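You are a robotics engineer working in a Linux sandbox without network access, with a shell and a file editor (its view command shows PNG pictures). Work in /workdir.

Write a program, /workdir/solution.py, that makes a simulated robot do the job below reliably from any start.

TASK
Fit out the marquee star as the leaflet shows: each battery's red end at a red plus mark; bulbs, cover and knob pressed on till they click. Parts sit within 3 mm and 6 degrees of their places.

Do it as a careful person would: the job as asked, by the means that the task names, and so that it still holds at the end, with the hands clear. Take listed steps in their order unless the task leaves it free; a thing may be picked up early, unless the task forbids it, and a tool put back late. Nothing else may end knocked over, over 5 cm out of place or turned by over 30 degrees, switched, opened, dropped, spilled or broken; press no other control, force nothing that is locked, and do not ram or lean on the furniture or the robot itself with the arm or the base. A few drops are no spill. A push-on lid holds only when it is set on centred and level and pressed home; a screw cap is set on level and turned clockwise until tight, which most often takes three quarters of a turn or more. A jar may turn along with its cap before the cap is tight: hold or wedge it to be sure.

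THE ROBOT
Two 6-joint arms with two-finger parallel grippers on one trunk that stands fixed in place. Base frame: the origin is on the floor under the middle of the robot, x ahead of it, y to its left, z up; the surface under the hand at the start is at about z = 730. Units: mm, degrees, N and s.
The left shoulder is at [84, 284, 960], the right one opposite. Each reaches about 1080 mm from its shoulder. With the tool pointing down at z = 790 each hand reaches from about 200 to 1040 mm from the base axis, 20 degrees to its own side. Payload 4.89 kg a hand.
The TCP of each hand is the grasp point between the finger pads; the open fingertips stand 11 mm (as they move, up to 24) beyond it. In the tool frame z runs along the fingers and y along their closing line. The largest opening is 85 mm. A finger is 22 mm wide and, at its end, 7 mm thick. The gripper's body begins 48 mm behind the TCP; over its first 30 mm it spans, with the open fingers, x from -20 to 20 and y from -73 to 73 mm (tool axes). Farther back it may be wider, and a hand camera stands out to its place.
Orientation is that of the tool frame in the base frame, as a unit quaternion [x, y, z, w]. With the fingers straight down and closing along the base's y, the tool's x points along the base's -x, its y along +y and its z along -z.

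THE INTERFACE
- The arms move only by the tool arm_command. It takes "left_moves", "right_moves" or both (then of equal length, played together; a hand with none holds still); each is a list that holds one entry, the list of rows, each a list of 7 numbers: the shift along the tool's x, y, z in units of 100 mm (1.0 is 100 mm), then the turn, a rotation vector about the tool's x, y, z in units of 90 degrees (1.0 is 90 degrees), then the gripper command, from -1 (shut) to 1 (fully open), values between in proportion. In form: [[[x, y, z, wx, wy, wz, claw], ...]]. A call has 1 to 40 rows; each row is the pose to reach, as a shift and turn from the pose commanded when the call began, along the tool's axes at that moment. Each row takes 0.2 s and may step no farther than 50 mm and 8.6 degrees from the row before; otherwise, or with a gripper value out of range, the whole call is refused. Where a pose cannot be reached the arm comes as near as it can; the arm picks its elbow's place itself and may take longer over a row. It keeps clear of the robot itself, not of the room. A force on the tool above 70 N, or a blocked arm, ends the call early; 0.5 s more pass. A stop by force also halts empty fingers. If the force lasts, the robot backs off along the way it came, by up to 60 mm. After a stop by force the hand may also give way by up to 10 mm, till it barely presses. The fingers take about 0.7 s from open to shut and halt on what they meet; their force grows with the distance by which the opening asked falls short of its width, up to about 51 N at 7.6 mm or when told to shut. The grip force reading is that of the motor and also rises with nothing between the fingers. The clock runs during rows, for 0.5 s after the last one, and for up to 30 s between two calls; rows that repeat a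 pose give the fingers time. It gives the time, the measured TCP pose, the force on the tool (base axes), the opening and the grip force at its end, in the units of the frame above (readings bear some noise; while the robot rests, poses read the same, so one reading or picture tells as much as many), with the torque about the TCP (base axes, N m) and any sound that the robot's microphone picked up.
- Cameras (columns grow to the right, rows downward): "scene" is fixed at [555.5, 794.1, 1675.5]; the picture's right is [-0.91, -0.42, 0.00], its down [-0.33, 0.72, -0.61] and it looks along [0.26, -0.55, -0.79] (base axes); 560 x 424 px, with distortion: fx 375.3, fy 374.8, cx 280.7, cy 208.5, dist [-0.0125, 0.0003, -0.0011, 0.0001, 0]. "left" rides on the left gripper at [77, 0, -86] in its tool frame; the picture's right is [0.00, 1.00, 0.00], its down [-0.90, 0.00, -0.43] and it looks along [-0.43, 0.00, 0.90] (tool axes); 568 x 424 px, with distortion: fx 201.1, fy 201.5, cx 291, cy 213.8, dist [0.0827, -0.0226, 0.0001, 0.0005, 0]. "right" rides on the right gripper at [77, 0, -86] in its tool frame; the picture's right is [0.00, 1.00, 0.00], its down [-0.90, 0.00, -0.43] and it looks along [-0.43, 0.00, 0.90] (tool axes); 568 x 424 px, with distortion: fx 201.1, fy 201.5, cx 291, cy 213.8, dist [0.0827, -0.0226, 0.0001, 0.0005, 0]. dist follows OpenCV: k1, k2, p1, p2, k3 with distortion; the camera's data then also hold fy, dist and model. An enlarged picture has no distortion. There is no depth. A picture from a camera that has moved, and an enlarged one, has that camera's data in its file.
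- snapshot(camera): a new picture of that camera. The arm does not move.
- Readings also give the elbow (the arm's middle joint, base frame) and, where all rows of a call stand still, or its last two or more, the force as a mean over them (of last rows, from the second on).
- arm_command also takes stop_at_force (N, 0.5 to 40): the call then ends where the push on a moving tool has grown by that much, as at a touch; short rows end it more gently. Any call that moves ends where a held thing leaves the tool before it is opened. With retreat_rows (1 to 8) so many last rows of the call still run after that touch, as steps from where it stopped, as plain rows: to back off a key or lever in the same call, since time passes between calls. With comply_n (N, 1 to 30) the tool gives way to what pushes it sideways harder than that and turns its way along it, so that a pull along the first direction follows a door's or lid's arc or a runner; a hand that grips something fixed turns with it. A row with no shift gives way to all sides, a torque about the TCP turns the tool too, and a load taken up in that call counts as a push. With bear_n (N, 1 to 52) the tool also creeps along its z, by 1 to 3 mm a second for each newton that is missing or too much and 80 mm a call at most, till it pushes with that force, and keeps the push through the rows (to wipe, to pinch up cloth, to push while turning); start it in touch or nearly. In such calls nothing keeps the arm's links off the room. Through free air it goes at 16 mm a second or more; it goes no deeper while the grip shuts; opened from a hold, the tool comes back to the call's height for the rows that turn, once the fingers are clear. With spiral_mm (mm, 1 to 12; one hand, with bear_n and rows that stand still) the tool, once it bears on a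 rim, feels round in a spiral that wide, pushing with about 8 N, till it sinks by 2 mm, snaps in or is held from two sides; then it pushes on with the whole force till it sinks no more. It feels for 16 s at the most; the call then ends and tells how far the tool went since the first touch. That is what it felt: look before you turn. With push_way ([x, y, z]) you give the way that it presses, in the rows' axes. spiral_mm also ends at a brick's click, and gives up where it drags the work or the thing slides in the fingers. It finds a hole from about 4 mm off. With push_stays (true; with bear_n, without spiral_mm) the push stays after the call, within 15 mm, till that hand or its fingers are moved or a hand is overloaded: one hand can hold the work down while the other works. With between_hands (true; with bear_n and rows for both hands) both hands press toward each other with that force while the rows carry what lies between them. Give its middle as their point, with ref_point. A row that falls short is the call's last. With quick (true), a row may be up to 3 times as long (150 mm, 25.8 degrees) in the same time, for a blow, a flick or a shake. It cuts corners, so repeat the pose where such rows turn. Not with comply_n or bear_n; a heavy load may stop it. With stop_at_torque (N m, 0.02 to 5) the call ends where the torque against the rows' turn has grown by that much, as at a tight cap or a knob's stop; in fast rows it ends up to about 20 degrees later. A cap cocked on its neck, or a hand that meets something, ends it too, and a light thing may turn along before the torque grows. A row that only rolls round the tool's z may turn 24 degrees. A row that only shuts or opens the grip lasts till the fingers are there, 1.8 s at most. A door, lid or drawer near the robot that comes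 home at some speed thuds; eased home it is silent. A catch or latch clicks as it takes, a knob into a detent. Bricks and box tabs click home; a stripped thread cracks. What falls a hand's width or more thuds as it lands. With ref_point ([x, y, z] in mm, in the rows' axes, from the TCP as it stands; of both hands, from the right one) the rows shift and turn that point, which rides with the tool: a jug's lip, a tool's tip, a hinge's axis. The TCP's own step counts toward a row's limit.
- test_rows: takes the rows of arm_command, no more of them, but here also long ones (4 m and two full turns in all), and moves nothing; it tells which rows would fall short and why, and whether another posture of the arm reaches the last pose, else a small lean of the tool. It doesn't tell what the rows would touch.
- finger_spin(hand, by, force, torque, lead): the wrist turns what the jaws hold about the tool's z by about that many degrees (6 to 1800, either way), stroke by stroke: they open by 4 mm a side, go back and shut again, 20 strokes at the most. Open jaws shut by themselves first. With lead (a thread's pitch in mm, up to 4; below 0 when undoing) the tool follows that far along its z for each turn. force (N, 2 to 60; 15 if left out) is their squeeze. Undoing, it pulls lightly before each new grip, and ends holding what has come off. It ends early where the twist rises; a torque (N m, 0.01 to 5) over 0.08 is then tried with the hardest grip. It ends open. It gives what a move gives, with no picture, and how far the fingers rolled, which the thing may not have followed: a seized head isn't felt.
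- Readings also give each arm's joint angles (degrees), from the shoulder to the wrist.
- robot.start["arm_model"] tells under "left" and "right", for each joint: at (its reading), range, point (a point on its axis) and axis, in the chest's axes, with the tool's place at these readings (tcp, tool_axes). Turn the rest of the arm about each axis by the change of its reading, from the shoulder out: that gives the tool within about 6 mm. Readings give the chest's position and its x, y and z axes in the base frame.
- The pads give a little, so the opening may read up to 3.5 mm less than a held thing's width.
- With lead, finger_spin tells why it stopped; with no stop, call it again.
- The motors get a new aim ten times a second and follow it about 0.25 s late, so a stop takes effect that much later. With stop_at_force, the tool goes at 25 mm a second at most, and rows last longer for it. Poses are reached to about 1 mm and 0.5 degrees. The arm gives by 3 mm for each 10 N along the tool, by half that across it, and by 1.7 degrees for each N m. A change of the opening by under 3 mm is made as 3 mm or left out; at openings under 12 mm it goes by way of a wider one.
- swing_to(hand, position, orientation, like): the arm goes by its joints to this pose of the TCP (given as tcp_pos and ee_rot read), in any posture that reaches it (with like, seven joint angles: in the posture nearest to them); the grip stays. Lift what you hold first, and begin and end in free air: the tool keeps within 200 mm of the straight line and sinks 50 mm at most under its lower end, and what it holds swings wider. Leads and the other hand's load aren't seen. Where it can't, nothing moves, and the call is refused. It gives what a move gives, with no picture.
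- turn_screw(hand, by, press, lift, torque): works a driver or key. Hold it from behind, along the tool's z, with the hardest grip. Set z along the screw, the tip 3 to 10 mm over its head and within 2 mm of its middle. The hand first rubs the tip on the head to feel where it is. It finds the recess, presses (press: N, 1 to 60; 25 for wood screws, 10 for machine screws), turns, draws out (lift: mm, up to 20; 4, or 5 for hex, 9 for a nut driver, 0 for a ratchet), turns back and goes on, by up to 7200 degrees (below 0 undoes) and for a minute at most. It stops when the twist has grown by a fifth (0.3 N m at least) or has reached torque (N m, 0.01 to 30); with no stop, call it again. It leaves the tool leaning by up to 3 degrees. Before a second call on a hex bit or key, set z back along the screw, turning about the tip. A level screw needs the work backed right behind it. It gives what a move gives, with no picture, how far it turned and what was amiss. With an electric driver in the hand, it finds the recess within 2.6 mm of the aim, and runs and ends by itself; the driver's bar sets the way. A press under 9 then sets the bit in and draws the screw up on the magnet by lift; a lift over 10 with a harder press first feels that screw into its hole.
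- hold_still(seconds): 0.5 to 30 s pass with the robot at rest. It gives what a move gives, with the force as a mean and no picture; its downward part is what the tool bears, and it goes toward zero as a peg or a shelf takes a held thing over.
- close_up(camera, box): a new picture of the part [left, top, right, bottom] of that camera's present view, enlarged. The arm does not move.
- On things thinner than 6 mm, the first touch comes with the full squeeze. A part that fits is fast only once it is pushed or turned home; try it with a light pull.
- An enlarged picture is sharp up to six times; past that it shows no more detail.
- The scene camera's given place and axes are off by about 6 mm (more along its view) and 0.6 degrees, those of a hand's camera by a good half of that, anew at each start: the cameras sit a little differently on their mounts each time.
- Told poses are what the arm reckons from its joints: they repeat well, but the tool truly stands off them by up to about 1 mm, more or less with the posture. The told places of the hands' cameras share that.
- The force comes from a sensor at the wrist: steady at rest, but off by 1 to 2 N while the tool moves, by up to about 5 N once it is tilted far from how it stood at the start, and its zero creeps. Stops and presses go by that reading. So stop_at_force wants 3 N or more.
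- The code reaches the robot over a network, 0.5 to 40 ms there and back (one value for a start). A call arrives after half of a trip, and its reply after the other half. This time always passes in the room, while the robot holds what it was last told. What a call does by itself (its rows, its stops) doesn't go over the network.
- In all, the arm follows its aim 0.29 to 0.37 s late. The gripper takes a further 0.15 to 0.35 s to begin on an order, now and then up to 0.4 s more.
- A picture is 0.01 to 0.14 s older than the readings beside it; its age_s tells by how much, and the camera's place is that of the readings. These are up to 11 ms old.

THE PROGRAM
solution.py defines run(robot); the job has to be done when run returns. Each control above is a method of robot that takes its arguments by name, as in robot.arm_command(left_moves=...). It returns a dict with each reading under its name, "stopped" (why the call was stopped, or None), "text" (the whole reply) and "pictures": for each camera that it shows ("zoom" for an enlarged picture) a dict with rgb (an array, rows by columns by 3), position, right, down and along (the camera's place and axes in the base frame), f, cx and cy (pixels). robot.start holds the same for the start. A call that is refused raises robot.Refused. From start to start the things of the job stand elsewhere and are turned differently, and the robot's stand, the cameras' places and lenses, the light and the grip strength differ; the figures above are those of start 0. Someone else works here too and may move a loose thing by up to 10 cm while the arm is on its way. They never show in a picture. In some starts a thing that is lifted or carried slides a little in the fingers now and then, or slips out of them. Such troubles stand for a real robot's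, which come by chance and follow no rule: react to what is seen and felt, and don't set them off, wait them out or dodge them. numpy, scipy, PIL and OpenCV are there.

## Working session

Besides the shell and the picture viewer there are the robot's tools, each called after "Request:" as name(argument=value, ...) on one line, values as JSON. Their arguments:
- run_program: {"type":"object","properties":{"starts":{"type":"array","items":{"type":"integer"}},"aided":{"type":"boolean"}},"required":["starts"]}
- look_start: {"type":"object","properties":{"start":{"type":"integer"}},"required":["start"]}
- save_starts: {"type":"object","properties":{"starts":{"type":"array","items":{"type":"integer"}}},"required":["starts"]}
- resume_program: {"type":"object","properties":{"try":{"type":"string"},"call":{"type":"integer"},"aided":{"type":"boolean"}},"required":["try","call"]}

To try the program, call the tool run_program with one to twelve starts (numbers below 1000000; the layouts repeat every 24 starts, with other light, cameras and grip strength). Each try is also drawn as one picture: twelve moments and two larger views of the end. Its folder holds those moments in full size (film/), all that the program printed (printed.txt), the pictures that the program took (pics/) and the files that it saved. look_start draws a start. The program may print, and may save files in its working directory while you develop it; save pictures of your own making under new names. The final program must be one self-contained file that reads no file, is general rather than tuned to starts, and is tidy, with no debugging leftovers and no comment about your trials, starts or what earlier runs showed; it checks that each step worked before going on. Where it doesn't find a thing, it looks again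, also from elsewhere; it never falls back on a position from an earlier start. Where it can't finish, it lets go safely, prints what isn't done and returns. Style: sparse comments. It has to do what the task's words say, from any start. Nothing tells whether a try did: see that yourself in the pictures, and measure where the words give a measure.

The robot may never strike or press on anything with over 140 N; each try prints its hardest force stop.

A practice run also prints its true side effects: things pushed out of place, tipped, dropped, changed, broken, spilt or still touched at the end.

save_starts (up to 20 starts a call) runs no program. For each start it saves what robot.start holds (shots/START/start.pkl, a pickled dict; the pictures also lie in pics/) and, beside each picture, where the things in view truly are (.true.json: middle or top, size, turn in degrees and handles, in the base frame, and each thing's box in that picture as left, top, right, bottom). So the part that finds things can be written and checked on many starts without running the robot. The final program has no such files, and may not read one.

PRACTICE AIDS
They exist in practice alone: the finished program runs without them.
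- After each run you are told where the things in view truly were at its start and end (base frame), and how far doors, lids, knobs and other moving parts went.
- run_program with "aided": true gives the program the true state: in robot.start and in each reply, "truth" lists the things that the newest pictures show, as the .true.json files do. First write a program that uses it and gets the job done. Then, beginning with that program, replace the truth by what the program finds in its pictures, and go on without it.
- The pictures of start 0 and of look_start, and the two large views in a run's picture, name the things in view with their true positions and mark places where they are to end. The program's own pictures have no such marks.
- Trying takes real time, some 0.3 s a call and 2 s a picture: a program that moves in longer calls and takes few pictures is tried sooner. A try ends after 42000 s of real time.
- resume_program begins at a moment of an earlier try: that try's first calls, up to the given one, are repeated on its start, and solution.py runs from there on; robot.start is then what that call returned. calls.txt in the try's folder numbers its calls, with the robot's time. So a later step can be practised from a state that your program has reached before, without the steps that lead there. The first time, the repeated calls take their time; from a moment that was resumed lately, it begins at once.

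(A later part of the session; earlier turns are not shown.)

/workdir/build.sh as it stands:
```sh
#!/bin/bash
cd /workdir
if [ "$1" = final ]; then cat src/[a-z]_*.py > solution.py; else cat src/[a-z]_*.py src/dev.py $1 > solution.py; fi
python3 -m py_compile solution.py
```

Request:
run_program(starts=[200,201,202,203,204,205,206,207,208,209,210,211])

```text
start 200: the program ran to its end; ended at 991 s after 475 calls; force stops 0; side effects: none; picture: runs/040_start200/film.png
truly, at the start (base frame, mm): marquee star middle [899.0, 7.0, 747.0], turned -93.0 degrees; star battery middle [779.0, -235.0, 750.0], turned -94.0 degrees; star battery middle [773.0, -340.0, 750.0], turned -94.0 degrees; marquee bulb middle [891.0, -465.0, 744.0], turned 92.0 degrees; marquee bulb middle [936.0, 305.0, 754.0], turned -89.0 degrees; marquee bulb middle [908.0, -362.0, 753.0], turned -49.0 degrees; marquee bulb middle [977.0, 434.0, 753.0], turned -91.0 degrees; marquee bulb middle [1023.0, -158.0, 744.0], turned 66.0 degrees; marquee bulb middle [885.0, 310.0, 758.0], turned -90.0 degrees; marquee bulb middle [837.0, -370.0, 753.0], turned -150.0 degrees; marquee bulb middle [718.0, 217.0, 744.0], turned 68.0 degrees; marquee bulb middle [1084.0, -325.0, 744.0], turned -148.0 degrees; marquee bulb middle [885.0, 235.0, 758.0], turned -90.0 degrees; marquee bulb middle [1046.0, 207.0, 744.0], turned 35.0 degrees; battery cover middle [793.0, 377.0, 748.0], turned 50.0 degrees; dimmer knob middle [715.0, 279.0, 741.0], turned -97.0 degrees
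truly, at the end (base frame, mm): marquee star middle [900.0, 7.0, 747.0], turned -93.0 degrees; star battery middle [779.0, -235.0, 750.0], turned -94.0 degrees; star battery middle [773.0, -340.0, 750.0], turned -94.0 degrees; marquee bulb middle [912.0, 6.0, 761.0], turned -11.0 degrees; marquee bulb middle [962.0, 4.0, 761.0], turned 91.0 degrees; marquee bulb middle [908.0, -362.0, 753.0], turned -49.0 degrees; marquee bulb middle [977.0, 434.0, 753.0], turned -91.0 degrees; marquee bulb middle [873.0, 38.0, 761.0], turned -118.0 degrees; marquee bulb middle [885.0, 310.0, 758.0], turned -90.0 degrees; marquee bulb middle [837.0, -370.0, 753.0], turned -150.0 degrees; marquee bulb middle [925.0, -42.0, 761.0], turned 18.0 degrees; marquee bulb middle [870.0, -21.0, 761.0], turned 90.0 degrees; marquee bulb middle [885.0, 235.0, 758.0], turned -90.0 degrees; marquee bulb middle [1033.0, 245.0, 744.0], turned 0.0 degrees; battery cover middle [793.0, 377.0, 748.0], turned 50.0 degrees; dimmer knob middle [715.0, 279.0, 741.0], turned -97.0 degrees
not done: inner blue bulb, outer red bulb, outer blue bulb, outer orange bulb, outer purple bulb, outer green bulb, far battery, near battery, knob, cover

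start 201: the program ran to its end; ended at 1341 s after 696 calls; force stops 0; side effects: none; picture: runs/040_start201/film.png
truly, at the start (base frame, mm): marquee star middle [830.0, 111.0, 747.0], turned -87.0 degrees; star battery middle [722.0, -174.0, 750.0], turned -85.0 degrees; star battery middle [732.0, -278.0, 750.0], turned -85.0 degrees; marquee bulb middle [782.0, -340.0, 753.0], turned 99.0 degrees; marquee bulb middle [874.0, 475.0, 753.0], turned 137.0 degrees; marquee bulb middle [768.0, -239.0, 753.0], turned 132.0 degrees; marquee bulb middle [1108.0, 374.0, 744.0], turned 150.0 degrees; marquee bulb middle [1012.0, -129.0, 744.0], turned -175.0 degrees; marquee bulb middle [785.0, 356.0, 753.0], turned -84.0 degrees; marquee bulb middle [837.0, -226.0, 754.0], turned 95.0 degrees; marquee bulb middle [808.0, 537.0, 753.0], turned -123.0 degrees; marquee bulb middle [970.0, -300.0, 744.0], turned 137.0 degrees; marquee bulb middle [835.0, 335.0, 758.0], turned -90.0 degrees; marquee bulb middle [1008.0, 300.0, 744.0], turned -85.0 degrees; battery cover middle [721.0, 426.0, 748.0], turned -17.0 degrees; dimmer knob middle [672.0, 289.0, 739.0], turned -132.0 degrees
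truly, at the end (base frame, mm): marquee star middle [831.0, 111.0, 747.0], turned -87.0 degrees; marquee bulb middle [844.0, 111.0, 761.0], turned 90.0 degrees; marquee bulb middle [943.0, 117.0, 761.0], turned 89.0 degrees; marquee bulb middle [862.0, 65.0, 761.0], turned 138.0 degrees; marquee bulb middle [766.0, 48.0, 761.0], turned -128.0 degrees; marquee bulb middle [759.0, 165.0, 761.0], turned 94.0 degrees; marquee bulb middle [869.0, 208.0, 761.0], turned 54.0 degrees; marquee bulb middle [894.0, 114.0, 761.0], turned 90.0 degrees; marquee bulb middle [880.0, 18.0, 761.0], turned 127.0 degrees; marquee bulb middle [805.0, 80.0, 761.0], turned 115.0 degrees; marquee bulb middle [802.0, 138.0, 761.0], turned -150.0 degrees; marquee bulb middle [856.0, 160.0, 761.0], turned 139.0 degrees; battery cover middle [702.0, 138.0, 762.0], turned -87.0 degrees; dimmer knob middle [707.0, 48.0, 761.0], turned -131.0 degrees
The star is fitted out.

start 202: the program ran to its end; ended at 1359 s after 692 calls; force stops 0; side effects: none; picture: runs/040_start202/film.png
truly, at the start (base frame, mm): marquee star middle [880.0, 114.0, 747.0], turned -91.0 degrees; star battery middle [774.0, -141.0, 750.0], turned -89.0 degrees; star battery middle [776.0, -246.0, 750.0], turned -89.0 degrees; marquee bulb middle [861.0, -316.0, 753.0], turned 106.0 degrees; marquee bulb middle [915.0, 444.0, 753.0], turned 147.0 degrees; marquee bulb middle [824.0, -165.0, 753.0], turned 45.0 degrees; marquee bulb middle [915.0, 517.0, 753.0], turned -57.0 degrees; marquee bulb middle [1051.0, -133.0, 744.0], turned -73.0 degrees; marquee bulb middle [812.0, 482.0, 753.0], turned 117.0 degrees; marquee bulb middle [891.0, -263.0, 753.0], turned -149.0 degrees;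 marquee bulb middle [995.0, 475.0, 753.0], turned 6.0 degrees; marquee bulb middle [1030.0, -269.0, 748.0], turned 97.0 degrees; marquee bulb middle [835.0, 406.0, 753.0], turned 109.0 degrees; marquee bulb middle [1010.0, 382.0, 753.0], turned -2.0 degrees; battery cover middle [765.0, 319.0, 748.0], turned -82.0 degrees; dimmer knob middle [764.0, 427.0, 748.0], turned -6.0 degrees
truly, at the end (base frame, mm): marquee star middle [880.0, 114.0, 747.0], turned -91.0 degrees; marquee bulb middle [893.0, 114.0, 761.0], turned 90.0 degrees; marquee bulb middle [943.0, 113.0, 761.0], turned 90.0 degrees; marquee bulb middle [908.0, 66.0, 761.0], turned 100.0 degrees; marquee bulb middle [852.0, 85.0, 761.0], turned 90.0 degrees; marquee bulb middle [853.0, 144.0, 761.0], turned 90.0 degrees; marquee bulb middle [925.0, 208.0, 761.0], turned 54.0 degrees; marquee bulb middle [993.0, 112.0, 761.0], turned 89.0 degrees; marquee bulb middle [922.0, 18.0, 761.0], turned 99.0 degrees; marquee bulb middle [811.0, 56.0, 761.0], turned 43.0 degrees; marquee bulb middle [813.0, 174.0, 761.0], turned 125.0 degrees; marquee bulb middle [909.0, 161.0, 761.0], turned 178.0 degrees; battery cover middle [753.0, 151.0, 762.0], turned -91.0 degrees; dimmer knob middle [752.0, 61.0, 761.0], turned 41.0 degrees
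The star is fitted out.

start 203: the program ran to its end; ended at 1192 s after 603 calls; force stops 0; side effects: none; picture: runs/040_start203/film.png
truly, at the start (base frame, mm): marquee star middle [799.0, 100.0, 747.0], turned -90.0 degrees; star battery middle [699.0, -145.0, 750.0], turned -90.0 degrees; star battery middle [699.0, -250.0, 750.0], turned -90.0 degrees; marquee bulb middle [837.0, -314.0, 753.0], turned 53.0 degrees; marquee bulb middle [760.0, 465.0, 753.0], turned -86.0 degrees; marquee bulb middle [785.0, -135.0, 758.0], turned -90.0 degrees; marquee bulb middle [952.0, 429.0, 744.0], turned 153.0 degrees; marquee bulb middle [869.0, -79.0, 753.0], turned -74.0 degrees; marquee bulb middle [785.0, 410.0, 758.0], turned -90.0 degrees; marquee bulb middle [771.0, -261.0, 753.0], turned -167.0 degrees; marquee bulb middle [858.0, 572.0, 744.0], turned -120.0 degrees; marquee bulb middle [984.0, -244.0, 744.0], turned 52.0 degrees; marquee bulb middle [785.0, 335.0, 758.0], turned -90.0 degrees; marquee bulb middle [951.0, 337.0, 744.0], turned -94.0 degrees; battery cover middle [664.0, 286.0, 747.0], turned -11.0 degrees; dimmer knob middle [641.0, 411.0, 748.0], turned 135.0 degrees
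truly, at the end (base frame, mm): marquee star middle [800.0, 100.0, 747.0], turned -90.0 degrees; marquee bulb middle [812.0, 100.0, 761.0], turned 90.0 degrees; marquee bulb middle [912.0, 99.0, 761.0], turned 90.0 degrees; marquee bulb middle [827.0, 52.0, 761.0], turned -159.0 degrees; marquee bulb middle [772.0, 71.0, 761.0], turned 89.0 degrees; marquee bulb middle [772.0, 129.0, 761.0], turned 90.0 degrees; marquee bulb middle [844.0, 195.0, 761.0], turned -40.0 degrees; marquee bulb middle [862.0, 99.0, 761.0], turned 89.0 degrees; marquee bulb middle [842.0, 4.0, 761.0], turned 100.0 degrees; marquee bulb middle [731.0, 41.0, 761.0], turned -141.0 degrees; marquee bulb middle [732.0, 159.0, 761.0], turned -126.0 degrees; marquee bulb middle [828.0, 147.0, 761.0], turned 152.0 degrees; battery cover middle [672.0, 136.0, 762.0], turned -90.0 degrees; dimmer knob middle [672.0, 46.0, 761.0], turned 138.0 degrees
The star is fitted out.

start 204: the program ran to its end; ended at 1232 s after 633 calls; force stops 0; side effects: none; picture: runs/040_start204/film.png
truly, at the start (base frame, mm): marquee star middle [792.0, 152.0, 747.0], turned -91.0 degrees; star battery middle [688.0, -95.0, 750.0], turned -85.0 degrees; star battery middle [698.0, -200.0, 750.0], turned -85.0 degrees; marquee bulb middle [671.0, -281.0, 753.0], turned 77.0 degrees; marquee bulb middle [753.0, 533.0, 753.0], turned 24.0 degrees; marquee bulb middle [744.0, -113.0, 753.0], turned -167.0 degrees; marquee bulb middle [941.0, 521.0, 744.0], turned 8.0 degrees; marquee bulb middle [883.0, -85.0, 753.0], turned -14.0 degrees; marquee bulb middle [814.0, 485.0, 753.0], turned -17.0 degrees; marquee bulb middle [755.0, -166.0, 753.0], turned -100.0 degrees; marquee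 bulb middle [983.0, 476.0, 745.0], turned -120.0 degrees; marquee bulb middle [915.0, -212.0, 753.0], turned -48.0 degrees; marquee bulb middle [809.0, 412.0, 754.0], turned 91.0 degrees; marquee bulb middle [906.0, 358.0, 753.0], turned -143.0 degrees; battery cover middle [656.0, 480.0, 748.0], turned 127.0 degrees; dimmer knob middle [622.0, 369.0, 739.0], turned 7.0 degrees
truly, at the end (base frame, mm): marquee star middle [794.0, 152.0, 747.0], turned -91.0 degrees; marquee bulb middle [807.0, 151.0, 761.0], turned 89.0 degrees; marquee bulb middle [907.0, 149.0, 761.0], turned 89.0 degrees; marquee bulb middle [821.0, 104.0, 761.0], turned 150.0 degrees; marquee bulb middle [724.0, 94.0, 761.0], turned -175.0 degrees; marquee bulb middle [767.0, 182.0, 761.0], turned 90.0 degrees; marquee bulb middle [839.0, 246.0, 761.0], turned 53.0 degrees; marquee bulb middle [857.0, 150.0, 761.0], turned 90.0 degrees; marquee bulb middle [835.0, 56.0, 761.0], turned -103.0 degrees; marquee bulb middle [765.0, 123.0, 761.0], turned 90.0 degrees; marquee bulb middle [727.0, 212.0, 761.0], turned 126.0 degrees; marquee bulb middle [823.0, 199.0, 761.0], turned 138.0 degrees; battery cover middle [667.0, 189.0, 762.0], turned 89.0 degrees; dimmer knob middle [665.0, 99.0, 761.0], turned 123.0 degrees; left bulb board middle [780.0, 460.0, 739.0], turned -90.0 degrees
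near battery: stopped in row 5 (right hand): the held thing left the tool; the commanded pose is now the measured one
The star is fitted out.

start 205: the program ran to its end; ended at 1359 s after 673 calls; force stops 0; side effects: none; picture: runs/040_start205/film.png
truly, at the start (base frame, mm): marquee star middle [849.0, 100.0, 747.0], turned -90.0 degrees; star battery middle [734.0, -176.0, 750.0], turned -83.0 degrees; star battery middle [748.0, -281.0, 750.0], turned -83.0 degrees; marquee bulb middle [759.0, -393.0, 744.0], turned 67.0 degrees; marquee bulb middle [770.0, 331.0, 753.0], turned 127.0 degrees; marquee bulb middle [827.0, -263.0, 753.0], turned 1.0 degrees; marquee bulb middle [967.0, 421.0, 753.0], turned -56.0 degrees; marquee bulb middle [926.0, -135.0, 753.0], turned -179.0 degrees; marquee bulb middle [778.0, 480.0, 753.0], turned 171.0 degrees; marquee bulb middle [855.0, -203.0, 753.0], turned 92.0 degrees; marquee bulb middle [1033.0, 483.0, 744.0], turned 113.0 degrees; marquee bulb middle [938.0, -247.0, 753.0], turned 95.0 degrees; marquee bulb middle [885.0, 382.0, 753.0], turned 145.0 degrees; marquee bulb middle [1074.0, 324.0, 744.0], turned -20.0 degrees; battery cover middle [706.0, 493.0, 748.0], turned 1.0 degrees; dimmer knob middle [761.0, 282.0, 748.0], turned 170.0 degrees
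truly, at the end (base frame, mm): marquee star middle [850.0, 100.0, 747.0], turned -90.0 degrees; marquee bulb middle [863.0, 100.0, 761.0], turned 140.0 degrees; marquee bulb middle [913.0, 100.0, 761.0], turned 90.0 degrees; marquee bulb middle [878.0, 53.0, 761.0], turned 126.0 degrees; marquee bulb middle [822.0, 71.0, 761.0], turned 90.0 degrees; marquee bulb middle [822.0, 129.0, 761.0], turned 57.0 degrees; marquee bulb middle [878.0, 148.0, 761.0], turned 126.0 degrees; marquee bulb middle [963.0, 100.0, 761.0], turned 115.0 degrees; marquee bulb middle [894.0, 5.0, 761.0], turned -131.0 degrees; marquee bulb middle [782.0, 41.0, 761.0], turned -162.0 degrees; marquee bulb middle [782.0, 159.0, 761.0], turned 126.0 degrees; marquee bulb middle [893.0, 195.0, 761.0], turned 15.0 degrees; battery cover middle [723.0, 135.0, 762.0], turned 90.0 degrees; dimmer knob middle [723.0, 45.0, 761.0], turned 108.0 degrees
inner blue bulb: no free way
The star is fitted out.

start 206: the program ran to its end; ended at 1179 s after 616 calls; force stops 0; side effects: none; picture: runs/040_start206/film.png
truly, at the start (base frame, mm): marquee star middle [799.0, 50.0, 747.0], turned -90.0 degrees; star battery middle [685.0, -204.0, 750.0], turned -87.0 degrees; star battery middle [691.0, -309.0, 750.0], turned -87.0 degrees; marquee bulb middle [732.0, -369.0, 753.0], turned -87.0 degrees; marquee bulb middle [706.0, 428.0, 753.0], turned 88.0 degrees; marquee bulb middle [726.0, -260.0, 753.0], turned 53.0 degrees; marquee bulb middle [979.0, 464.0, 744.0], turned -10.0 degrees; marquee bulb middle [950.0, -152.0, 744.0], turned -27.0 degrees; marquee bulb middle [749.0, 400.0, 753.0], turned -105.0 degrees; marquee bulb middle [729.0, -311.0, 753.0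], turned -168.0 degrees; marquee bulb middle [662.0, 517.0, 744.0], turned 27.0 degrees; marquee bulb middle [941.0, -374.0, 744.0], turned 107.0 degrees; marquee bulb middle [818.0, 390.0, 753.0], turned 133.0 degrees; marquee bulb middle [930.0, 320.0, 745.0], turned -80.0 degrees; battery cover middle [678.0, 229.0, 748.0], turned 0.0 degrees; dimmer knob middle [636.0, 385.0, 748.0], turned -146.0 degrees
truly, at the end (base frame, mm): marquee star middle [800.0, 50.0, 747.0], turned -90.0 degrees; marquee bulb middle [812.0, 50.0, 761.0], turned 91.0 degrees; marquee bulb middle [912.0, 50.0, 761.0], turned 101.0 degrees; marquee bulb middle [828.0, 3.0, 761.0], turned 138.0 degrees; marquee bulb middle [731.0, -9.0, 761.0], turned -12.0 degrees; marquee bulb middle [772.0, 80.0, 761.0], turned 90.0 degrees; marquee bulb middle [843.0, 145.0, 761.0], turned 54.0 degrees; marquee bulb middle [862.0, 50.0, 761.0], turned 64.0 degrees; marquee bulb middle [843.0, -45.0, 761.0], turned 74.0 degrees; marquee bulb middle [772.0, 21.0, 761.0], turned -13.0 degrees; marquee bulb middle [731.0, 109.0, 761.0], turned 126.0 degrees; marquee bulb middle [827.0, 98.0, 761.0], turned 125.0 degrees; battery cover middle [672.0, 85.0, 762.0], turned 90.0 degrees; dimmer knob middle [672.0, -5.0, 761.0], turned 180.0 degrees
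The star is fitted out.

start 207: the program ran to its end; ended at 1072 s after 536 calls; force stops 0; side effects: star bulb7 on the floor; picture: runs/040_start207/film.png
truly, at the start (base frame, mm): marquee star middle [801.0, 50.0, 747.0], turned -92.0 degrees; star battery middle [678.0, -237.0, 750.0], turned -85.0 degrees; star battery middle [686.0, -341.0, 750.0], turned -85.0 degrees; marquee bulb middle [650.0, -401.0, 753.0], turned 93.0 degrees; marquee bulb middle [829.0, 406.0, 753.0], turned 21.0 degrees; marquee bulb middle [732.0, -332.0, 753.0], turned -171.0 degrees; marquee bulb middle [992.0, 498.0, 744.0], turned 20.0 degrees; marquee bulb middle [894.0, -181.0, 753.0], turned 13.0 degrees; marquee bulb middle [730.0, 433.0, 753.0], turned 78.0 degrees; marquee bulb middle [798.0, -273.0, 753.0], turned -31.0 degrees; marquee bulb middle [867.0, 493.0, 753.0], turned -107.0 degrees; marquee bulb middle [930.0, -345.0, 744.0], turned 50.0 degrees; marquee bulb middle [785.0, 285.0, 758.0], turned -90.0 degrees; marquee bulb middle [900.0, 258.0, 753.0], turned -55.0 degrees; battery cover middle [688.0, 288.0, 748.0], turned -89.0 degrees; dimmer knob middle [627.0, 296.0, 739.0], turned 118.0 degrees
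truly, at the end (base frame, mm): marquee star middle [801.0, 50.0, 747.0], turned -92.0 degrees; star battery middle [678.0, -237.0, 750.0], turned -85.0 degrees; star battery middle [686.0, -341.0, 750.0], turned -85.0 degrees; marquee bulb middle [813.0, 50.0, 761.0], turned 91.0 degrees; marquee bulb middle [913.0, 46.0, 761.0], turned 79.0 degrees; marquee bulb middle [827.0, 2.0, 761.0], turned 125.0 degrees; marquee bulb middle [731.0, -6.0, 761.0], turned 61.0 degrees; marquee bulb middle [735.0, 111.0, 761.0], turned -112.0 degrees; marquee bulb middle [847.0, 144.0, 761.0], turned 91.0 degrees; marquee bulb middle [863.0, 48.0, 761.0], turned 90.0 degrees; marquee bulb middle [772.0, 22.0, 761.0], turned 88.0 degrees; marquee bulb middle [774.0, 81.0, 761.0], turned -129.0 degrees; marquee bulb middle [830.0, 97.0, 761.0], turned 125.0 degrees; battery cover middle [688.0, 288.0, 748.0], turned -89.0 degrees; dimmer knob middle [627.0, 296.0, 739.0], turned 118.0 degrees
outer green bulb: no such part was found
outer green bulb: no such part was found
not done: outer green bulb, far battery, near battery, knob, cover

start 208: the program ran to its end; ended at 1199 s after 615 calls; force stops 0; side effects: none; picture: runs/040_start208/film.png
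truly, at the start (base frame, mm): marquee star middle [792.0, 62.0, 747.0], turned -91.0 degrees; star battery middle [699.0, -195.0, 750.0], turned -90.0 degrees; star battery middle [699.0, -300.0, 750.0], turned -90.0 degrees; marquee bulb middle [897.0, -425.0, 744.0], turned -6.0 degrees; marquee bulb middle [759.0, 437.0, 753.0], turned -32.0 degrees; marquee bulb middle [828.0, -182.0, 753.0], turned -91.0 degrees; marquee bulb middle [710.0, 486.0, 753.0], turned 179.0 degrees; marquee bulb middle [931.0, -89.0, 744.0], turned 102.0 degrees; marquee bulb middle [822.0, 403.0, 753.0], turned 110.0 degrees; marquee bulb middle [789.0, -330.0, 753.0], turned -48.0 degrees; marquee bulb middle [867.0, 532.0, 744.0], turned 0.0 degrees; marquee bulb middle [915.0, -314.0, 753.0], turned 77.0 degrees; marquee bulb middle [781.0, 288.0, 758.0], turned -94.0 degrees; marquee bulb middle [865.0, 248.0, 753.0], turned -94.0 degrees; battery cover middle [660.0, 396.0, 748.0], turned -161.0 degrees; dimmer knob middle [642.0, 269.0, 748.0], turned -127.0 degrees
truly, at the end (base frame, mm): marquee star middle [792.0, 62.0, 747.0], turned -91.0 degrees; marquee bulb middle [805.0, 62.0, 761.0], turned 90.0 degrees; marquee bulb middle [855.0, 61.0, 761.0], turned 90.0 degrees; marquee bulb middle [820.0, 14.0, 761.0], turned 140.0 degrees; marquee bulb middle [723.0, 4.0, 761.0], turned 28.0 degrees; marquee bulb middle [765.0, 91.0, 761.0], turned -167.0 degrees; marquee bulb middle [837.0, 156.0, 761.0], turned 54.0 degrees; marquee bulb middle [905.0, 61.0, 761.0], turned 101.0 degrees; marquee bulb middle [835.0, -34.0, 761.0], turned 100.0 degrees; marquee bulb middle [764.0, 33.0, 761.0], turned 102.0 degrees; marquee bulb middle [725.0, 121.0, 761.0], turned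 -128.0 degrees; marquee bulb middle [821.0, 109.0, 761.0], turned 143.0 degrees; battery cover middle [665.0, 98.0, 762.0], turned -91.0 degrees; dimmer knob middle [664.0, 8.0, 761.0], turned -105.0 degrees
The star is fitted out.

start 209: the program ran to its end; ended at 1364 s after 690 calls; force stops 0; side effects: none; picture: runs/040_start209/film.png
truly, at the start (base frame, mm): marquee star middle [881.0, 97.0, 747.0], turned -93.0 degrees; star battery middle [799.0, -145.0, 750.0], turned -90.0 degrees; star battery middle [799.0, -250.0, 750.0], turned -90.0 degrees; marquee bulb middle [883.0, -301.0, 753.0], turned 164.0 degrees; marquee bulb middle [822.0, 427.0, 753.0], turned -3.0 degrees; marquee bulb middle [840.0, -250.0, 753.0], turned 118.0 degrees; marquee bulb middle [916.0, 573.0, 744.0], turned -24.0 degrees; marquee bulb middle [1041.0, -178.0, 744.0], turned 128.0 degrees; marquee bulb middle [937.0, 458.0, 753.0], turned -59.0 degrees; marquee bulb middle [914.0, -157.0, 754.0], turned 94.0 degrees; marquee bulb middle [1032.0, 435.0, 753.0], turned -25.0 degrees; marquee bulb middle [998.0, -247.0, 753.0], turned 19.0 degrees; marquee bulb middle [880.0, 366.0, 753.0], turned 177.0 degrees; marquee bulb middle [997.0, 310.0, 753.0], turned 130.0 degrees; battery cover middle [790.0, 344.0, 748.0], turned -35.0 degrees; dimmer knob middle [840.0, 279.0, 748.0], turned -69.0 degrees
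truly, at the end (base frame, mm): marquee star middle [881.0, 97.0, 747.0], turned -93.0 degrees; marquee bulb middle [893.0, 96.0, 761.0], turned 89.0 degrees; marquee bulb middle [993.0, 90.0, 761.0], turned 25.0 degrees; marquee bulb middle [906.0, 48.0, 761.0], turned 125.0 degrees; marquee bulb middle [809.0, 42.0, 761.0], turned 80.0 degrees; marquee bulb middle [816.0, 160.0, 761.0], turned 140.0 degrees; marquee bulb middle [930.0, 189.0, 761.0], turned 54.0 degrees; marquee bulb middle [943.0, 93.0, 761.0], turned 90.0 degrees; marquee bulb middle [918.0, -1.0, 761.0], turned 5.0 degrees; marquee bulb middle [851.0, 69.0, 761.0], turned 80.0 degrees; marquee bulb middle [855.0, 128.0, 761.0], turned 90.0 degrees; marquee bulb middle [912.0, 143.0, 761.0], turned 127.0 degrees; battery cover middle [756.0, 140.0, 762.0], turned -93.0 degrees; dimmer knob middle [750.0, 50.0, 761.0], turned -110.0 degrees
The star is fitted out.

start 210: the program ran to its end; ended at 1100 s after 563 calls; force stops 0; side effects: none; picture: runs/040_start210/film.png
truly, at the start (base frame, mm): marquee star middle [782.0, 99.0, 747.0], turned -96.0 degrees; star battery middle [697.0, -142.0, 750.0], turned -91.0 degrees; star battery middle [696.0, -247.0, 750.0], turned -91.0 degrees; marquee bulb middle [860.0, -411.0, 744.0], turned 21.0 degrees; marquee bulb middle [730.0, 458.0, 753.0], turned -25.0 degrees; marquee bulb middle [772.0, -248.0, 753.0], turned -72.0 degrees; marquee bulb middle [622.0, 426.0, 744.0], turned 120.0 degrees; marquee bulb middle [906.0, -181.0, 753.0], turned 84.0 degrees; marquee bulb middle [811.0, 398.0, 753.0], turned 95.0 degrees; marquee bulb middle [738.0, -187.0, 753.0], turned 127.0 degrees; marquee bulb middle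 [863.0, 573.0, 744.0], turned 133.0 degrees; marquee bulb middle [893.0, -240.0, 753.0], turned 111.0 degrees; marquee bulb middle [833.0, 338.0, 753.0], turned 147.0 degrees; marquee bulb middle [982.0, 344.0, 744.0], turned 177.0 degrees; battery cover middle [700.0, 360.0, 748.0], turned -90.0 degrees; dimmer knob middle [625.0, 345.0, 741.0], turned 88.0 degrees
truly, at the end (base frame, mm): marquee star middle [782.0, 99.0, 747.0], turned -96.0 degrees; star battery middle [697.0, -142.0, 750.0], turned -91.0 degrees; star battery middle [696.0, -247.0, 750.0], turned -91.0 degrees; marquee bulb middle [794.0, 98.0, 761.0], turned -90.0 degrees; marquee bulb middle [894.0, 87.0, 761.0], turned -16.0 degrees; marquee bulb middle [804.0, 49.0, 761.0], turned 151.0 degrees; marquee bulb middle [707.0, 48.0, 761.0], turned 41.0 degrees; marquee bulb middle [720.0, 165.0, 761.0], turned 125.0 degrees; marquee bulb middle [815.0, 143.0, 761.0], turned 125.0 degrees; marquee bulb middle [844.0, 92.0, 761.0], turned 90.0 degrees; marquee bulb middle [814.0, 0.0, 761.0], turned 139.0 degrees; marquee bulb middle [751.0, 73.0, 761.0], turned 90.0 degrees; marquee bulb middle [757.0, 132.0, 761.0], turned 89.0 degrees; marquee bulb middle [982.0, 344.0, 744.0], turned 177.0 degrees; battery cover middle [700.0, 360.0, 748.0], turned -90.0 degrees; dimmer knob middle [625.0, 345.0, 741.0], turned 88.0 degrees
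outer blue bulb: no such part was found
outer blue bulb: no such part was found
not done: outer blue bulb, far battery, near battery, knob, cover

start 211: the program ran to its end; ended at 1209 s after 604 calls; force stops 0; side effects: none; picture: runs/040_start211/film.png
truly, at the start (base frame, mm): marquee star middle [786.0, 56.0, 747.0], turned -87.0 degrees; star battery middle [678.0, -181.0, 750.0], turned -90.0 degrees; star battery middle [678.0, -286.0, 750.0], turned -90.0 degrees; marquee bulb middle [884.0, -429.0, 744.0], turned -137.0 degrees; marquee bulb middle [819.0, 433.0, 753.0], turned -19.0 degrees; marquee bulb middle [766.0, -306.0, 753.0], turned -149.0 degrees; marquee bulb middle [946.0, 420.0, 746.0], turned -88.0 degrees; marquee bulb middle [897.0, -159.0, 753.0], turned 39.0 degrees; marquee bulb middle [785.0, 360.0, 758.0], turned -90.0 degrees; marquee bulb middle [713.0, -277.0, 753.0], turned 95.0 degrees; marquee bulb middle [910.0, 487.0, 753.0], turned 15.0 degrees; marquee bulb middle [916.0, -327.0, 744.0], turned 16.0 degrees; marquee bulb middle [785.0, 285.0, 758.0], turned -90.0 degrees; marquee bulb middle [943.0, 282.0, 744.0], turned 92.0 degrees; battery cover middle [647.0, 310.0, 748.0], turned -54.0 degrees; dimmer knob middle [791.0, 243.0, 748.0], turned 26.0 degrees
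truly, at the end (base frame, mm): marquee star middle [786.0, 56.0, 747.0], turned -87.0 degrees; marquee bulb middle [799.0, 57.0, 761.0], turned 90.0 degrees; marquee bulb middle [899.0, 62.0, 761.0], turned 11.0 degrees; marquee bulb middle [817.0, 10.0, 761.0], turned 137.0 degrees; marquee bulb middle [760.0, 25.0, 761.0], turned 100.0 degrees; marquee bulb middle [715.0, 111.0, 761.0], turned -17.0 degrees; marquee bulb middle [824.0, 153.0, 761.0], turned -89.0 degrees; marquee bulb middle [849.0, 59.0, 761.0], turned 89.0 degrees; marquee bulb middle [835.0, -37.0, 761.0], turned 113.0 degrees; marquee bulb middle [722.0, -7.0, 761.0], turned 172.0 degrees; marquee bulb middle [757.0, 84.0, 761.0], turned -150.0 degrees; marquee bulb middle [812.0, 105.0, 761.0], turned 138.0 degrees; battery cover middle [657.0, 83.0, 762.0], turned -87.0 degrees; dimmer knob middle [662.0, -6.0, 761.0], turned -63.0 degrees
far battery: stopped in row 9 (right hand): the held thing left the tool; the commanded pose is now the measured one
far battery: the grip missed
The star is fitted out.
```

View /workdir/runs/040_start207/film.png

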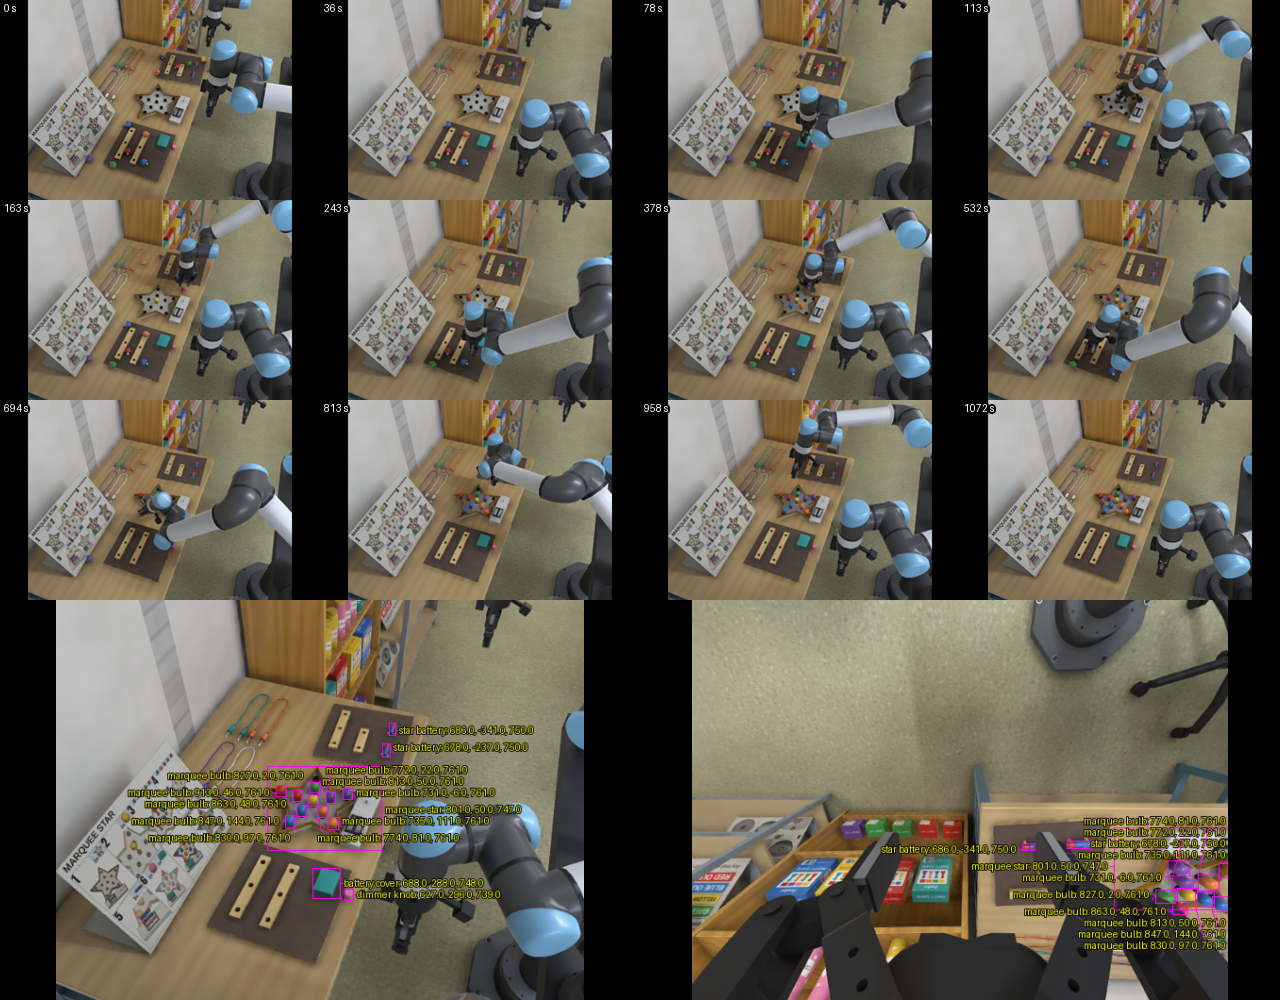

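```bash
cd /workdir && ls runs/040_start207 runs/040_start207/pics | head -30; ls runs/040_start207/pics | wc -l; cat runs/040_start200/printed.txt; head -c 1500 runs/040_start207/calls.txt; df -h /workdir | tail -1; du -sh runs
```

```text
runs/040_start207:
calls.txt
film
film.png
pics
printed.txt
solution.py

runs/040_start207/pics:
000_left.json
000_left.png
000_right.json
000_right.png
000_scene.json
000_scene.png
002_left.json
002_left.png
005_zoom.json
005_zoom.png
007_zoom.json
007_zoom.png
010_zoom.json
010_zoom.png
012_zoom.json
012_zoom.png
015_zoom.json
015_zoom.png
019_left.json
019_left.png
022_left.json
308
not done: inner blue bulb, outer red bulb, outer blue bulb, outer orange bulb, outer purple bulb, outer green bulb, far battery, near battery, knob, cover
1 2.5 s arm_command
2 2.5 s snapshot
3 5.8 s arm_command
4 5.8 s close_up
5 9.3 s arm_command
6 9.3 s close_up
7 13.1 s arm_command
8 13.1 s close_up
9 16.6 s arm_command
10 16.6 s close_up
11 19.5 s arm_command
12 19.5 s close_up
13 25.2 s arm_command
14 27.1 s arm_command
15 27.1 s snapshot
16 30.4 s arm_command
17 30.4 s snapshot
18 32.7 s arm_command
19 32.7 s snapshot
20 35.6 s arm_command
21 39.8 s arm_command
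22 39.8 s close_up
23 43.3 s arm_command
24 43.3 s close_up
25 46.8 s arm_command
26 46.8 s close_up
27 50.6 s arm_command
28 50.6 s close_up
29 53.5 s arm_command
30 53.5 s close_up
31 58.9 s arm_command
32 58.9 s snapshot
33 62.2 s arm_command
34 62.2 s snapshot
35 64.5 s arm_command
36 64.5 s snapshot
37 71.5 s arm_command
38 76.1 s arm_command
39 76.1 s close_up
40 78.2 s arm_command
41 78.2 s close_up
42 83.9 s arm_command
43 88.0 s arm_command
44 88.0 s close_up
45 90.1 s arm_command
46 90.1 s close_up
47 94.2 s arm_command
48 94.2 s close_up
49 95.4 s arm_command
50 97.6 s arm_command
51 99.5 s arm_command
52 101.1 s arm_command
53 106.5 s arm_command
54 106.6 s close_up
55 106.8 s close_up
56 108.7 s arm_command
57 110.2 s arm_command
58 112.6 s arm_command
59 114.5 s arm_command
60 116.5 s arm_command
61 119.0 s arm_command
62 119.8 s arm_command
63 121.8 s arm_command
64 123.6 s arm_command
65 125.5 s arm_command
66 126.9 s arm_command
67 131.0 s arm_command
68 131.0 s close_up
69 133.1 s arm_command
70 133.1 s close_up
71 137.0 s arm_command
72 137.0 s /dev/vda        252G  3.0G   79G   4% /
1.3G	runs
```

```bash
cd /workdir && ./build.sh && cat sumry.py sheet.py off.py
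```

```text
import sys,glob,re
for d in sorted(glob.glob(f'/workdir/runs/{sys.argv[1]}*')):
    try: L=open(d+'/log.txt').read().split('\n')
    except Exception as e: print(d,e); continue
    print('#',d.split('/')[-1],'relays',sum('choose_rest' in l for l in L),'drags',sum(l.startswith('  drag') for l in L))
    out=[l.strip()[:170] for l in L if '!!' in l or 'FAILED' in l or 'Error' in l and ' ? ' not in l or 'short' in l or 'left the' in l or 'thud' in l or 'leant' in l or 'False [' in l and 'sight' in l]
    for l in out[:int(sys.argv[2]) if len(sys.argv)>2 else 14]: print('   ',l)
    if len(out)>14: print('    ...',len(out),out[-2:])
from off import *
run=sys.argv[1]; vs,arms=load(run)
sel=eval('np.r_[%s]'%sys.argv[2]) if len(sys.argv)>2 else range(len(vs))
cols=int(sys.argv[3]) if len(sys.argv)>3 else 6
ims=[]
for i in sel:
    v=vs[i]; im=v.rgb.copy(); s=min(1,1700/568/cols)
    im=cv2.resize(im,None,fx=s,fy=s,interpolation=cv2.INTER_AREA)
    cv2.putText(im,'%d %s %s c%d'%(i,v.tag,v.arm.side[0],v.d['call']),(3,12),0,.42,(255,255,0),1); ims.append(im)
save('/tmp/a.png',tile(ims,cols))
import glob,pickle,sys,json
for f in sorted(glob.glob('/workdir/src/[a-z]_*.py')): exec(compile(open(f).read(),f,'exec'))
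np.set_printoptions(precision=2,suppress=True,linewidth=170)
class FA:
    def __init__(s,side,m): s.side=side; s.mount=Pose(*m); s.correction=Pose(); s.opening=85; s.bias=np.zeros(3); s.white=np.ones(3,np.float32)
class Lazy:
    def __init__(s,ds,arms): s.ds,s.arms=ds,arms
    def __len__(s): return len(s.ds)
    def __getitem__(s,i):
        if isinstance(i,slice): return [s[k] for k in range(*i.indices(len(s)))]
        d=s.ds[i]; a=FA(d['side'],d['mount']); a.correction=Pose(*d['corr']); a.white=d.get('white',a.white)
        later=[e for e in s.ds[i:i+20] if e['side']==d['side']][-1]; a.correction=Pose(*later['corr']); a.white=later.get('white',a.white)
        R=d['told'][1]
        v=View(dict(rgb=cv2.imdecode(d['png'],1),position=np.array(d['told'][0]),right=R[:,0],along=R[:,2],f=d['f'][0],fy=d['f'][1],cx=d['c'][0],cy=d['c'][1],dist=d['dist']),a)
        v.c=np.array(d['c']); v.opening=d['opening']; v.tag=d['tag']; v.d=d; return v
def load(run):
    return Lazy(pickle.load(open(glob.glob(f'/workdir/runs/{run}*/views.pkl')[0],'rb')),None),None
def save(f,rgb): cv2.imwrite(f,np.ascontiguousarray(rgb[...,::-1]))
def ortho(v,o,ex,ey,xr,yr,s=3,grid=10):
    xs=np.arange(xr[0],xr[1],1/s); ys=np.arange(yr[0],yr[1],1/s)
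    P=np.asarray(o)+xs[None,:,None]*ex+ys[:,None,None]*ey
    uv=v.project(P).astype(np.float32)
    im=cv2.remap(v.rgb,uv[...,0],uv[...,1],cv2.INTER_LINEAR)
    if grid:
        im=(255*(im/255.)**0.6).astype(np.uint8); g=im.copy()
        for x in range(int(np.ceil(xr[0]/grid))*grid,int(xr[1]),grid):
            cv2.line(g,(int((x-xr[0])*s),0),(int((x-xr[0])*s),9999),(0,255,255),1)
        for y in range(int(np.ceil(yr[0]/grid))*grid,int(yr[1]),grid):
            cv2.line(g,(0,int((y-yr[0])*s)),(9999,int((y-yr[0])*s)),(0,255,255),1)
        im=cv2.addWeighted(im,.7,g,.3,0)
        for x in range(int(np.ceil(xr[0]/grid/2))*grid*2,int(xr[1]),grid*2): cv2.putText(im,str(x),(int((x-xr[0])*s)-8,12),0,.4,(255,0,0),1)
        for y in range(int(np.ceil(yr[0]/grid/2))*grid*2,int(yr[1]),grid*2): cv2.putText(im,str(y),(0,int((y-yr[0])*s)+4),0,.4,(255,0,0),1)
    return im
def tile(ims,cols):
    h=max(i.shape[0] for i in ims); w=max(i.shape[1] for i in ims)
    ims=[np.pad(i,((0,h-i.shape[0]),(0,w-i.shape[1]),(0,0))) for i in ims]
    while len(ims)%cols: ims.append(ims[0]*0)
    return np.vstack([np.hstack(ims[i:i+cols]) for i in range(0,len(ims),cols)])
def draw(im,v,body,col=(0,255,0),s=1):
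    uv=(v.project(body)+.5)*s-.5; h=cv2.convexHull((uv*16).round().astype(np.int32))
    cv2.polylines(im,[h],True,col,1,cv2.LINE_AA,4); return im
def big(v,s=2): return cv2.resize(v.rgb,None,fx=s,fy=s,interpolation=cv2.INTER_CUBIC)
def state(run,call):
    exec(open('/workdir/src/dev.py').read().split('_init = Job')[0].replace("_wrap('snapshot'); _wrap('close_up')",""),globals())
    return load_job(pickle.load(open(glob.glob(f'/workdir/runs/{run}*/states.pkl')[0],'rb'))[call],None)
```

Request:
run_program(starts=[200,207,210])

```text
start 200: the program ran to its end; ended at 1280 s after 640 calls; force stops 0; side effects: none; picture: runs/041_start200/film.png
truly, at the start (base frame, mm): marquee star middle [899.0, 7.0, 747.0], turned -93.0 degrees; star battery middle [779.0, -235.0, 750.0], turned -94.0 degrees; star battery middle [773.0, -340.0, 750.0], turned -94.0 degrees; marquee bulb middle [891.0, -465.0, 744.0], turned 92.0 degrees; marquee bulb middle [936.0, 305.0, 754.0], turned -89.0 degrees; marquee bulb middle [908.0, -362.0, 753.0], turned -49.0 degrees; marquee bulb middle [977.0, 434.0, 753.0], turned -91.0 degrees; marquee bulb middle [1023.0, -158.0, 744.0], turned 66.0 degrees; marquee bulb middle [885.0, 310.0, 758.0], turned -90.0 degrees; marquee bulb middle [837.0, -370.0, 753.0], turned -150.0 degrees; marquee bulb middle [718.0, 217.0, 744.0], turned 68.0 degrees; marquee bulb middle [1084.0, -325.0, 744.0], turned -148.0 degrees; marquee bulb middle [885.0, 235.0, 758.0], turned -90.0 degrees; marquee bulb middle [1046.0, 207.0, 744.0], turned 35.0 degrees; battery cover middle [793.0, 377.0, 748.0], turned 50.0 degrees; dimmer knob middle [715.0, 279.0, 741.0], turned -97.0 degrees
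truly, at the end (base frame, mm): marquee star middle [900.0, 7.0, 747.0], turned -93.0 degrees; marquee bulb middle [912.0, 6.0, 761.0], turned 12.0 degrees; marquee bulb middle [962.0, 4.0, 761.0], turned 90.0 degrees; marquee bulb middle [939.0, -90.0, 761.0], turned -66.0 degrees; marquee bulb middle [829.0, -49.0, 761.0], turned 138.0 degrees; marquee bulb middle [873.0, 38.0, 761.0], turned -114.0 degrees; marquee bulb middle [930.0, 53.0, 761.0], turned -141.0 degrees; marquee bulb middle [1012.0, 2.0, 761.0], turned 114.0 degrees; marquee bulb middle [926.0, -42.0, 761.0], turned 18.0 degrees; marquee bulb middle [871.0, -21.0, 761.0], turned 91.0 degrees; marquee bulb middle [834.0, 69.0, 761.0], turned -138.0 degrees; marquee bulb middle [948.0, 100.0, 761.0], turned -151.0 degrees; battery cover middle [774.0, 48.0, 762.0], turned 88.0 degrees; dimmer knob middle [770.0, -42.0, 761.0], turned 17.0 degrees; jute bag middle [311.0, 568.0, 655.0]
outer green bulb: it is not where it was
The star is fitted out.
real 1847 cpu 119 views 144

start 207: the program ran to its end; ended at 1168 s after 596 calls; force stops 0; side effects: none; picture: runs/041_start207/film.png
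truly, at the start (base frame, mm): marquee star middle [801.0, 50.0, 747.0], turned -92.0 degrees; star battery middle [678.0, -237.0, 750.0], turned -85.0 degrees; star battery middle [686.0, -341.0, 750.0], turned -85.0 degrees; marquee bulb middle [650.0, -401.0, 753.0], turned 93.0 degrees; marquee bulb middle [829.0, 406.0, 753.0], turned 21.0 degrees; marquee bulb middle [732.0, -332.0, 753.0], turned -171.0 degrees; marquee bulb middle [992.0, 498.0, 744.0], turned 20.0 degrees; marquee bulb middle [894.0, -181.0, 753.0], turned 13.0 degrees; marquee bulb middle [730.0, 433.0, 753.0], turned 78.0 degrees; marquee bulb middle [798.0, -273.0, 753.0], turned -31.0 degrees; marquee bulb middle [867.0, 493.0, 753.0], turned -107.0 degrees; marquee bulb middle [930.0, -345.0, 744.0], turned 50.0 degrees; marquee bulb middle [785.0, 285.0, 758.0], turned -90.0 degrees; marquee bulb middle [900.0, 258.0, 753.0], turned -55.0 degrees; battery cover middle [688.0, 288.0, 748.0], turned -89.0 degrees; dimmer knob middle [627.0, 296.0, 739.0], turned 118.0 degrees
truly, at the end (base frame, mm): marquee star middle [801.0, 50.0, 747.0], turned -92.0 degrees; marquee bulb middle [814.0, 50.0, 761.0], turned 91.0 degrees; marquee bulb middle [914.0, 46.0, 761.0], turned 27.0 degrees; marquee bulb middle [828.0, 2.0, 761.0], turned 114.0 degrees; marquee bulb middle [731.0, -6.0, 761.0], turned -84.0 degrees; marquee bulb middle [735.0, 111.0, 761.0], turned 123.0 degrees; marquee bulb middle [848.0, 144.0, 761.0], turned 54.0 degrees; marquee bulb middle [864.0, 48.0, 761.0], turned 115.0 degrees; marquee bulb middle [842.0, -46.0, 761.0], turned 113.0 degrees; marquee bulb middle [772.0, 22.0, 761.0], turned 89.0 degrees; marquee bulb middle [774.0, 80.0, 761.0], turned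 166.0 degrees; marquee bulb middle [831.0, 97.0, 761.0], turned 123.0 degrees; battery cover middle [675.0, 89.0, 762.0], turned -92.0 degrees; dimmer knob middle [672.0, -1.0, 761.0], turned 111.0 degrees
The star is fitted out.
real 2053 cpu 153 views 137

start 210: the program ran to its end; ended at 1296 s after 644 calls; force stops 0; side effects: none; picture: runs/041_start210/film.png
truly, at the start (base frame, mm): marquee star middle [782.0, 99.0, 747.0], turned -96.0 degrees; star battery middle [697.0, -142.0, 750.0], turned -91.0 degrees; star battery middle [696.0, -247.0, 750.0], turned -91.0 degrees; marquee bulb middle [860.0, -411.0, 744.0], turned 21.0 degrees; marquee bulb middle [730.0, 458.0, 753.0], turned -25.0 degrees; marquee bulb middle [772.0, -248.0, 753.0], turned -72.0 degrees; marquee bulb middle [622.0, 426.0, 744.0], turned 120.0 degrees; marquee bulb middle [906.0, -181.0, 753.0], turned 84.0 degrees; marquee bulb middle [811.0, 398.0, 753.0], turned 95.0 degrees; marquee bulb middle [738.0, -187.0, 753.0], turned 127.0 degrees; marquee bulb middle [863.0, 573.0, 744.0], turned 133.0 degrees; marquee bulb middle [893.0, -240.0, 753.0], turned 111.0 degrees; marquee bulb middle [833.0, 338.0, 753.0], turned 147.0 degrees; marquee bulb middle [982.0, 344.0, 744.0], turned 177.0 degrees; battery cover middle [700.0, 360.0, 748.0], turned -90.0 degrees; dimmer knob middle [625.0, 345.0, 741.0], turned 88.0 degrees
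truly, at the end (base frame, mm): marquee star middle [782.0, 99.0, 747.0], turned -96.0 degrees; marquee bulb middle [795.0, 98.0, 761.0], turned -90.0 degrees; marquee bulb middle [894.0, 86.0, 761.0], turned 59.0 degrees; marquee bulb middle [805.0, 49.0, 761.0], turned 126.0 degrees; marquee bulb middle [708.0, 48.0, 761.0], turned 65.0 degrees; marquee bulb middle [721.0, 165.0, 761.0], turned 126.0 degrees; marquee bulb middle [816.0, 143.0, 761.0], turned 126.0 degrees; marquee bulb middle [845.0, 92.0, 761.0], turned 90.0 degrees; marquee bulb middle [815.0, 0.0, 761.0], turned 114.0 degrees; marquee bulb middle [751.0, 73.0, 761.0], turned 89.0 degrees; marquee bulb middle [758.0, 131.0, 761.0], turned 90.0 degrees; marquee bulb middle [836.0, 189.0, 761.0], turned -130.0 degrees; battery cover middle [660.0, 148.0, 762.0], turned -96.0 degrees; dimmer knob middle [650.0, 59.0, 761.0], turned -159.0 degrees
The star is fitted out.
real 1939 cpu 159 views 152
```

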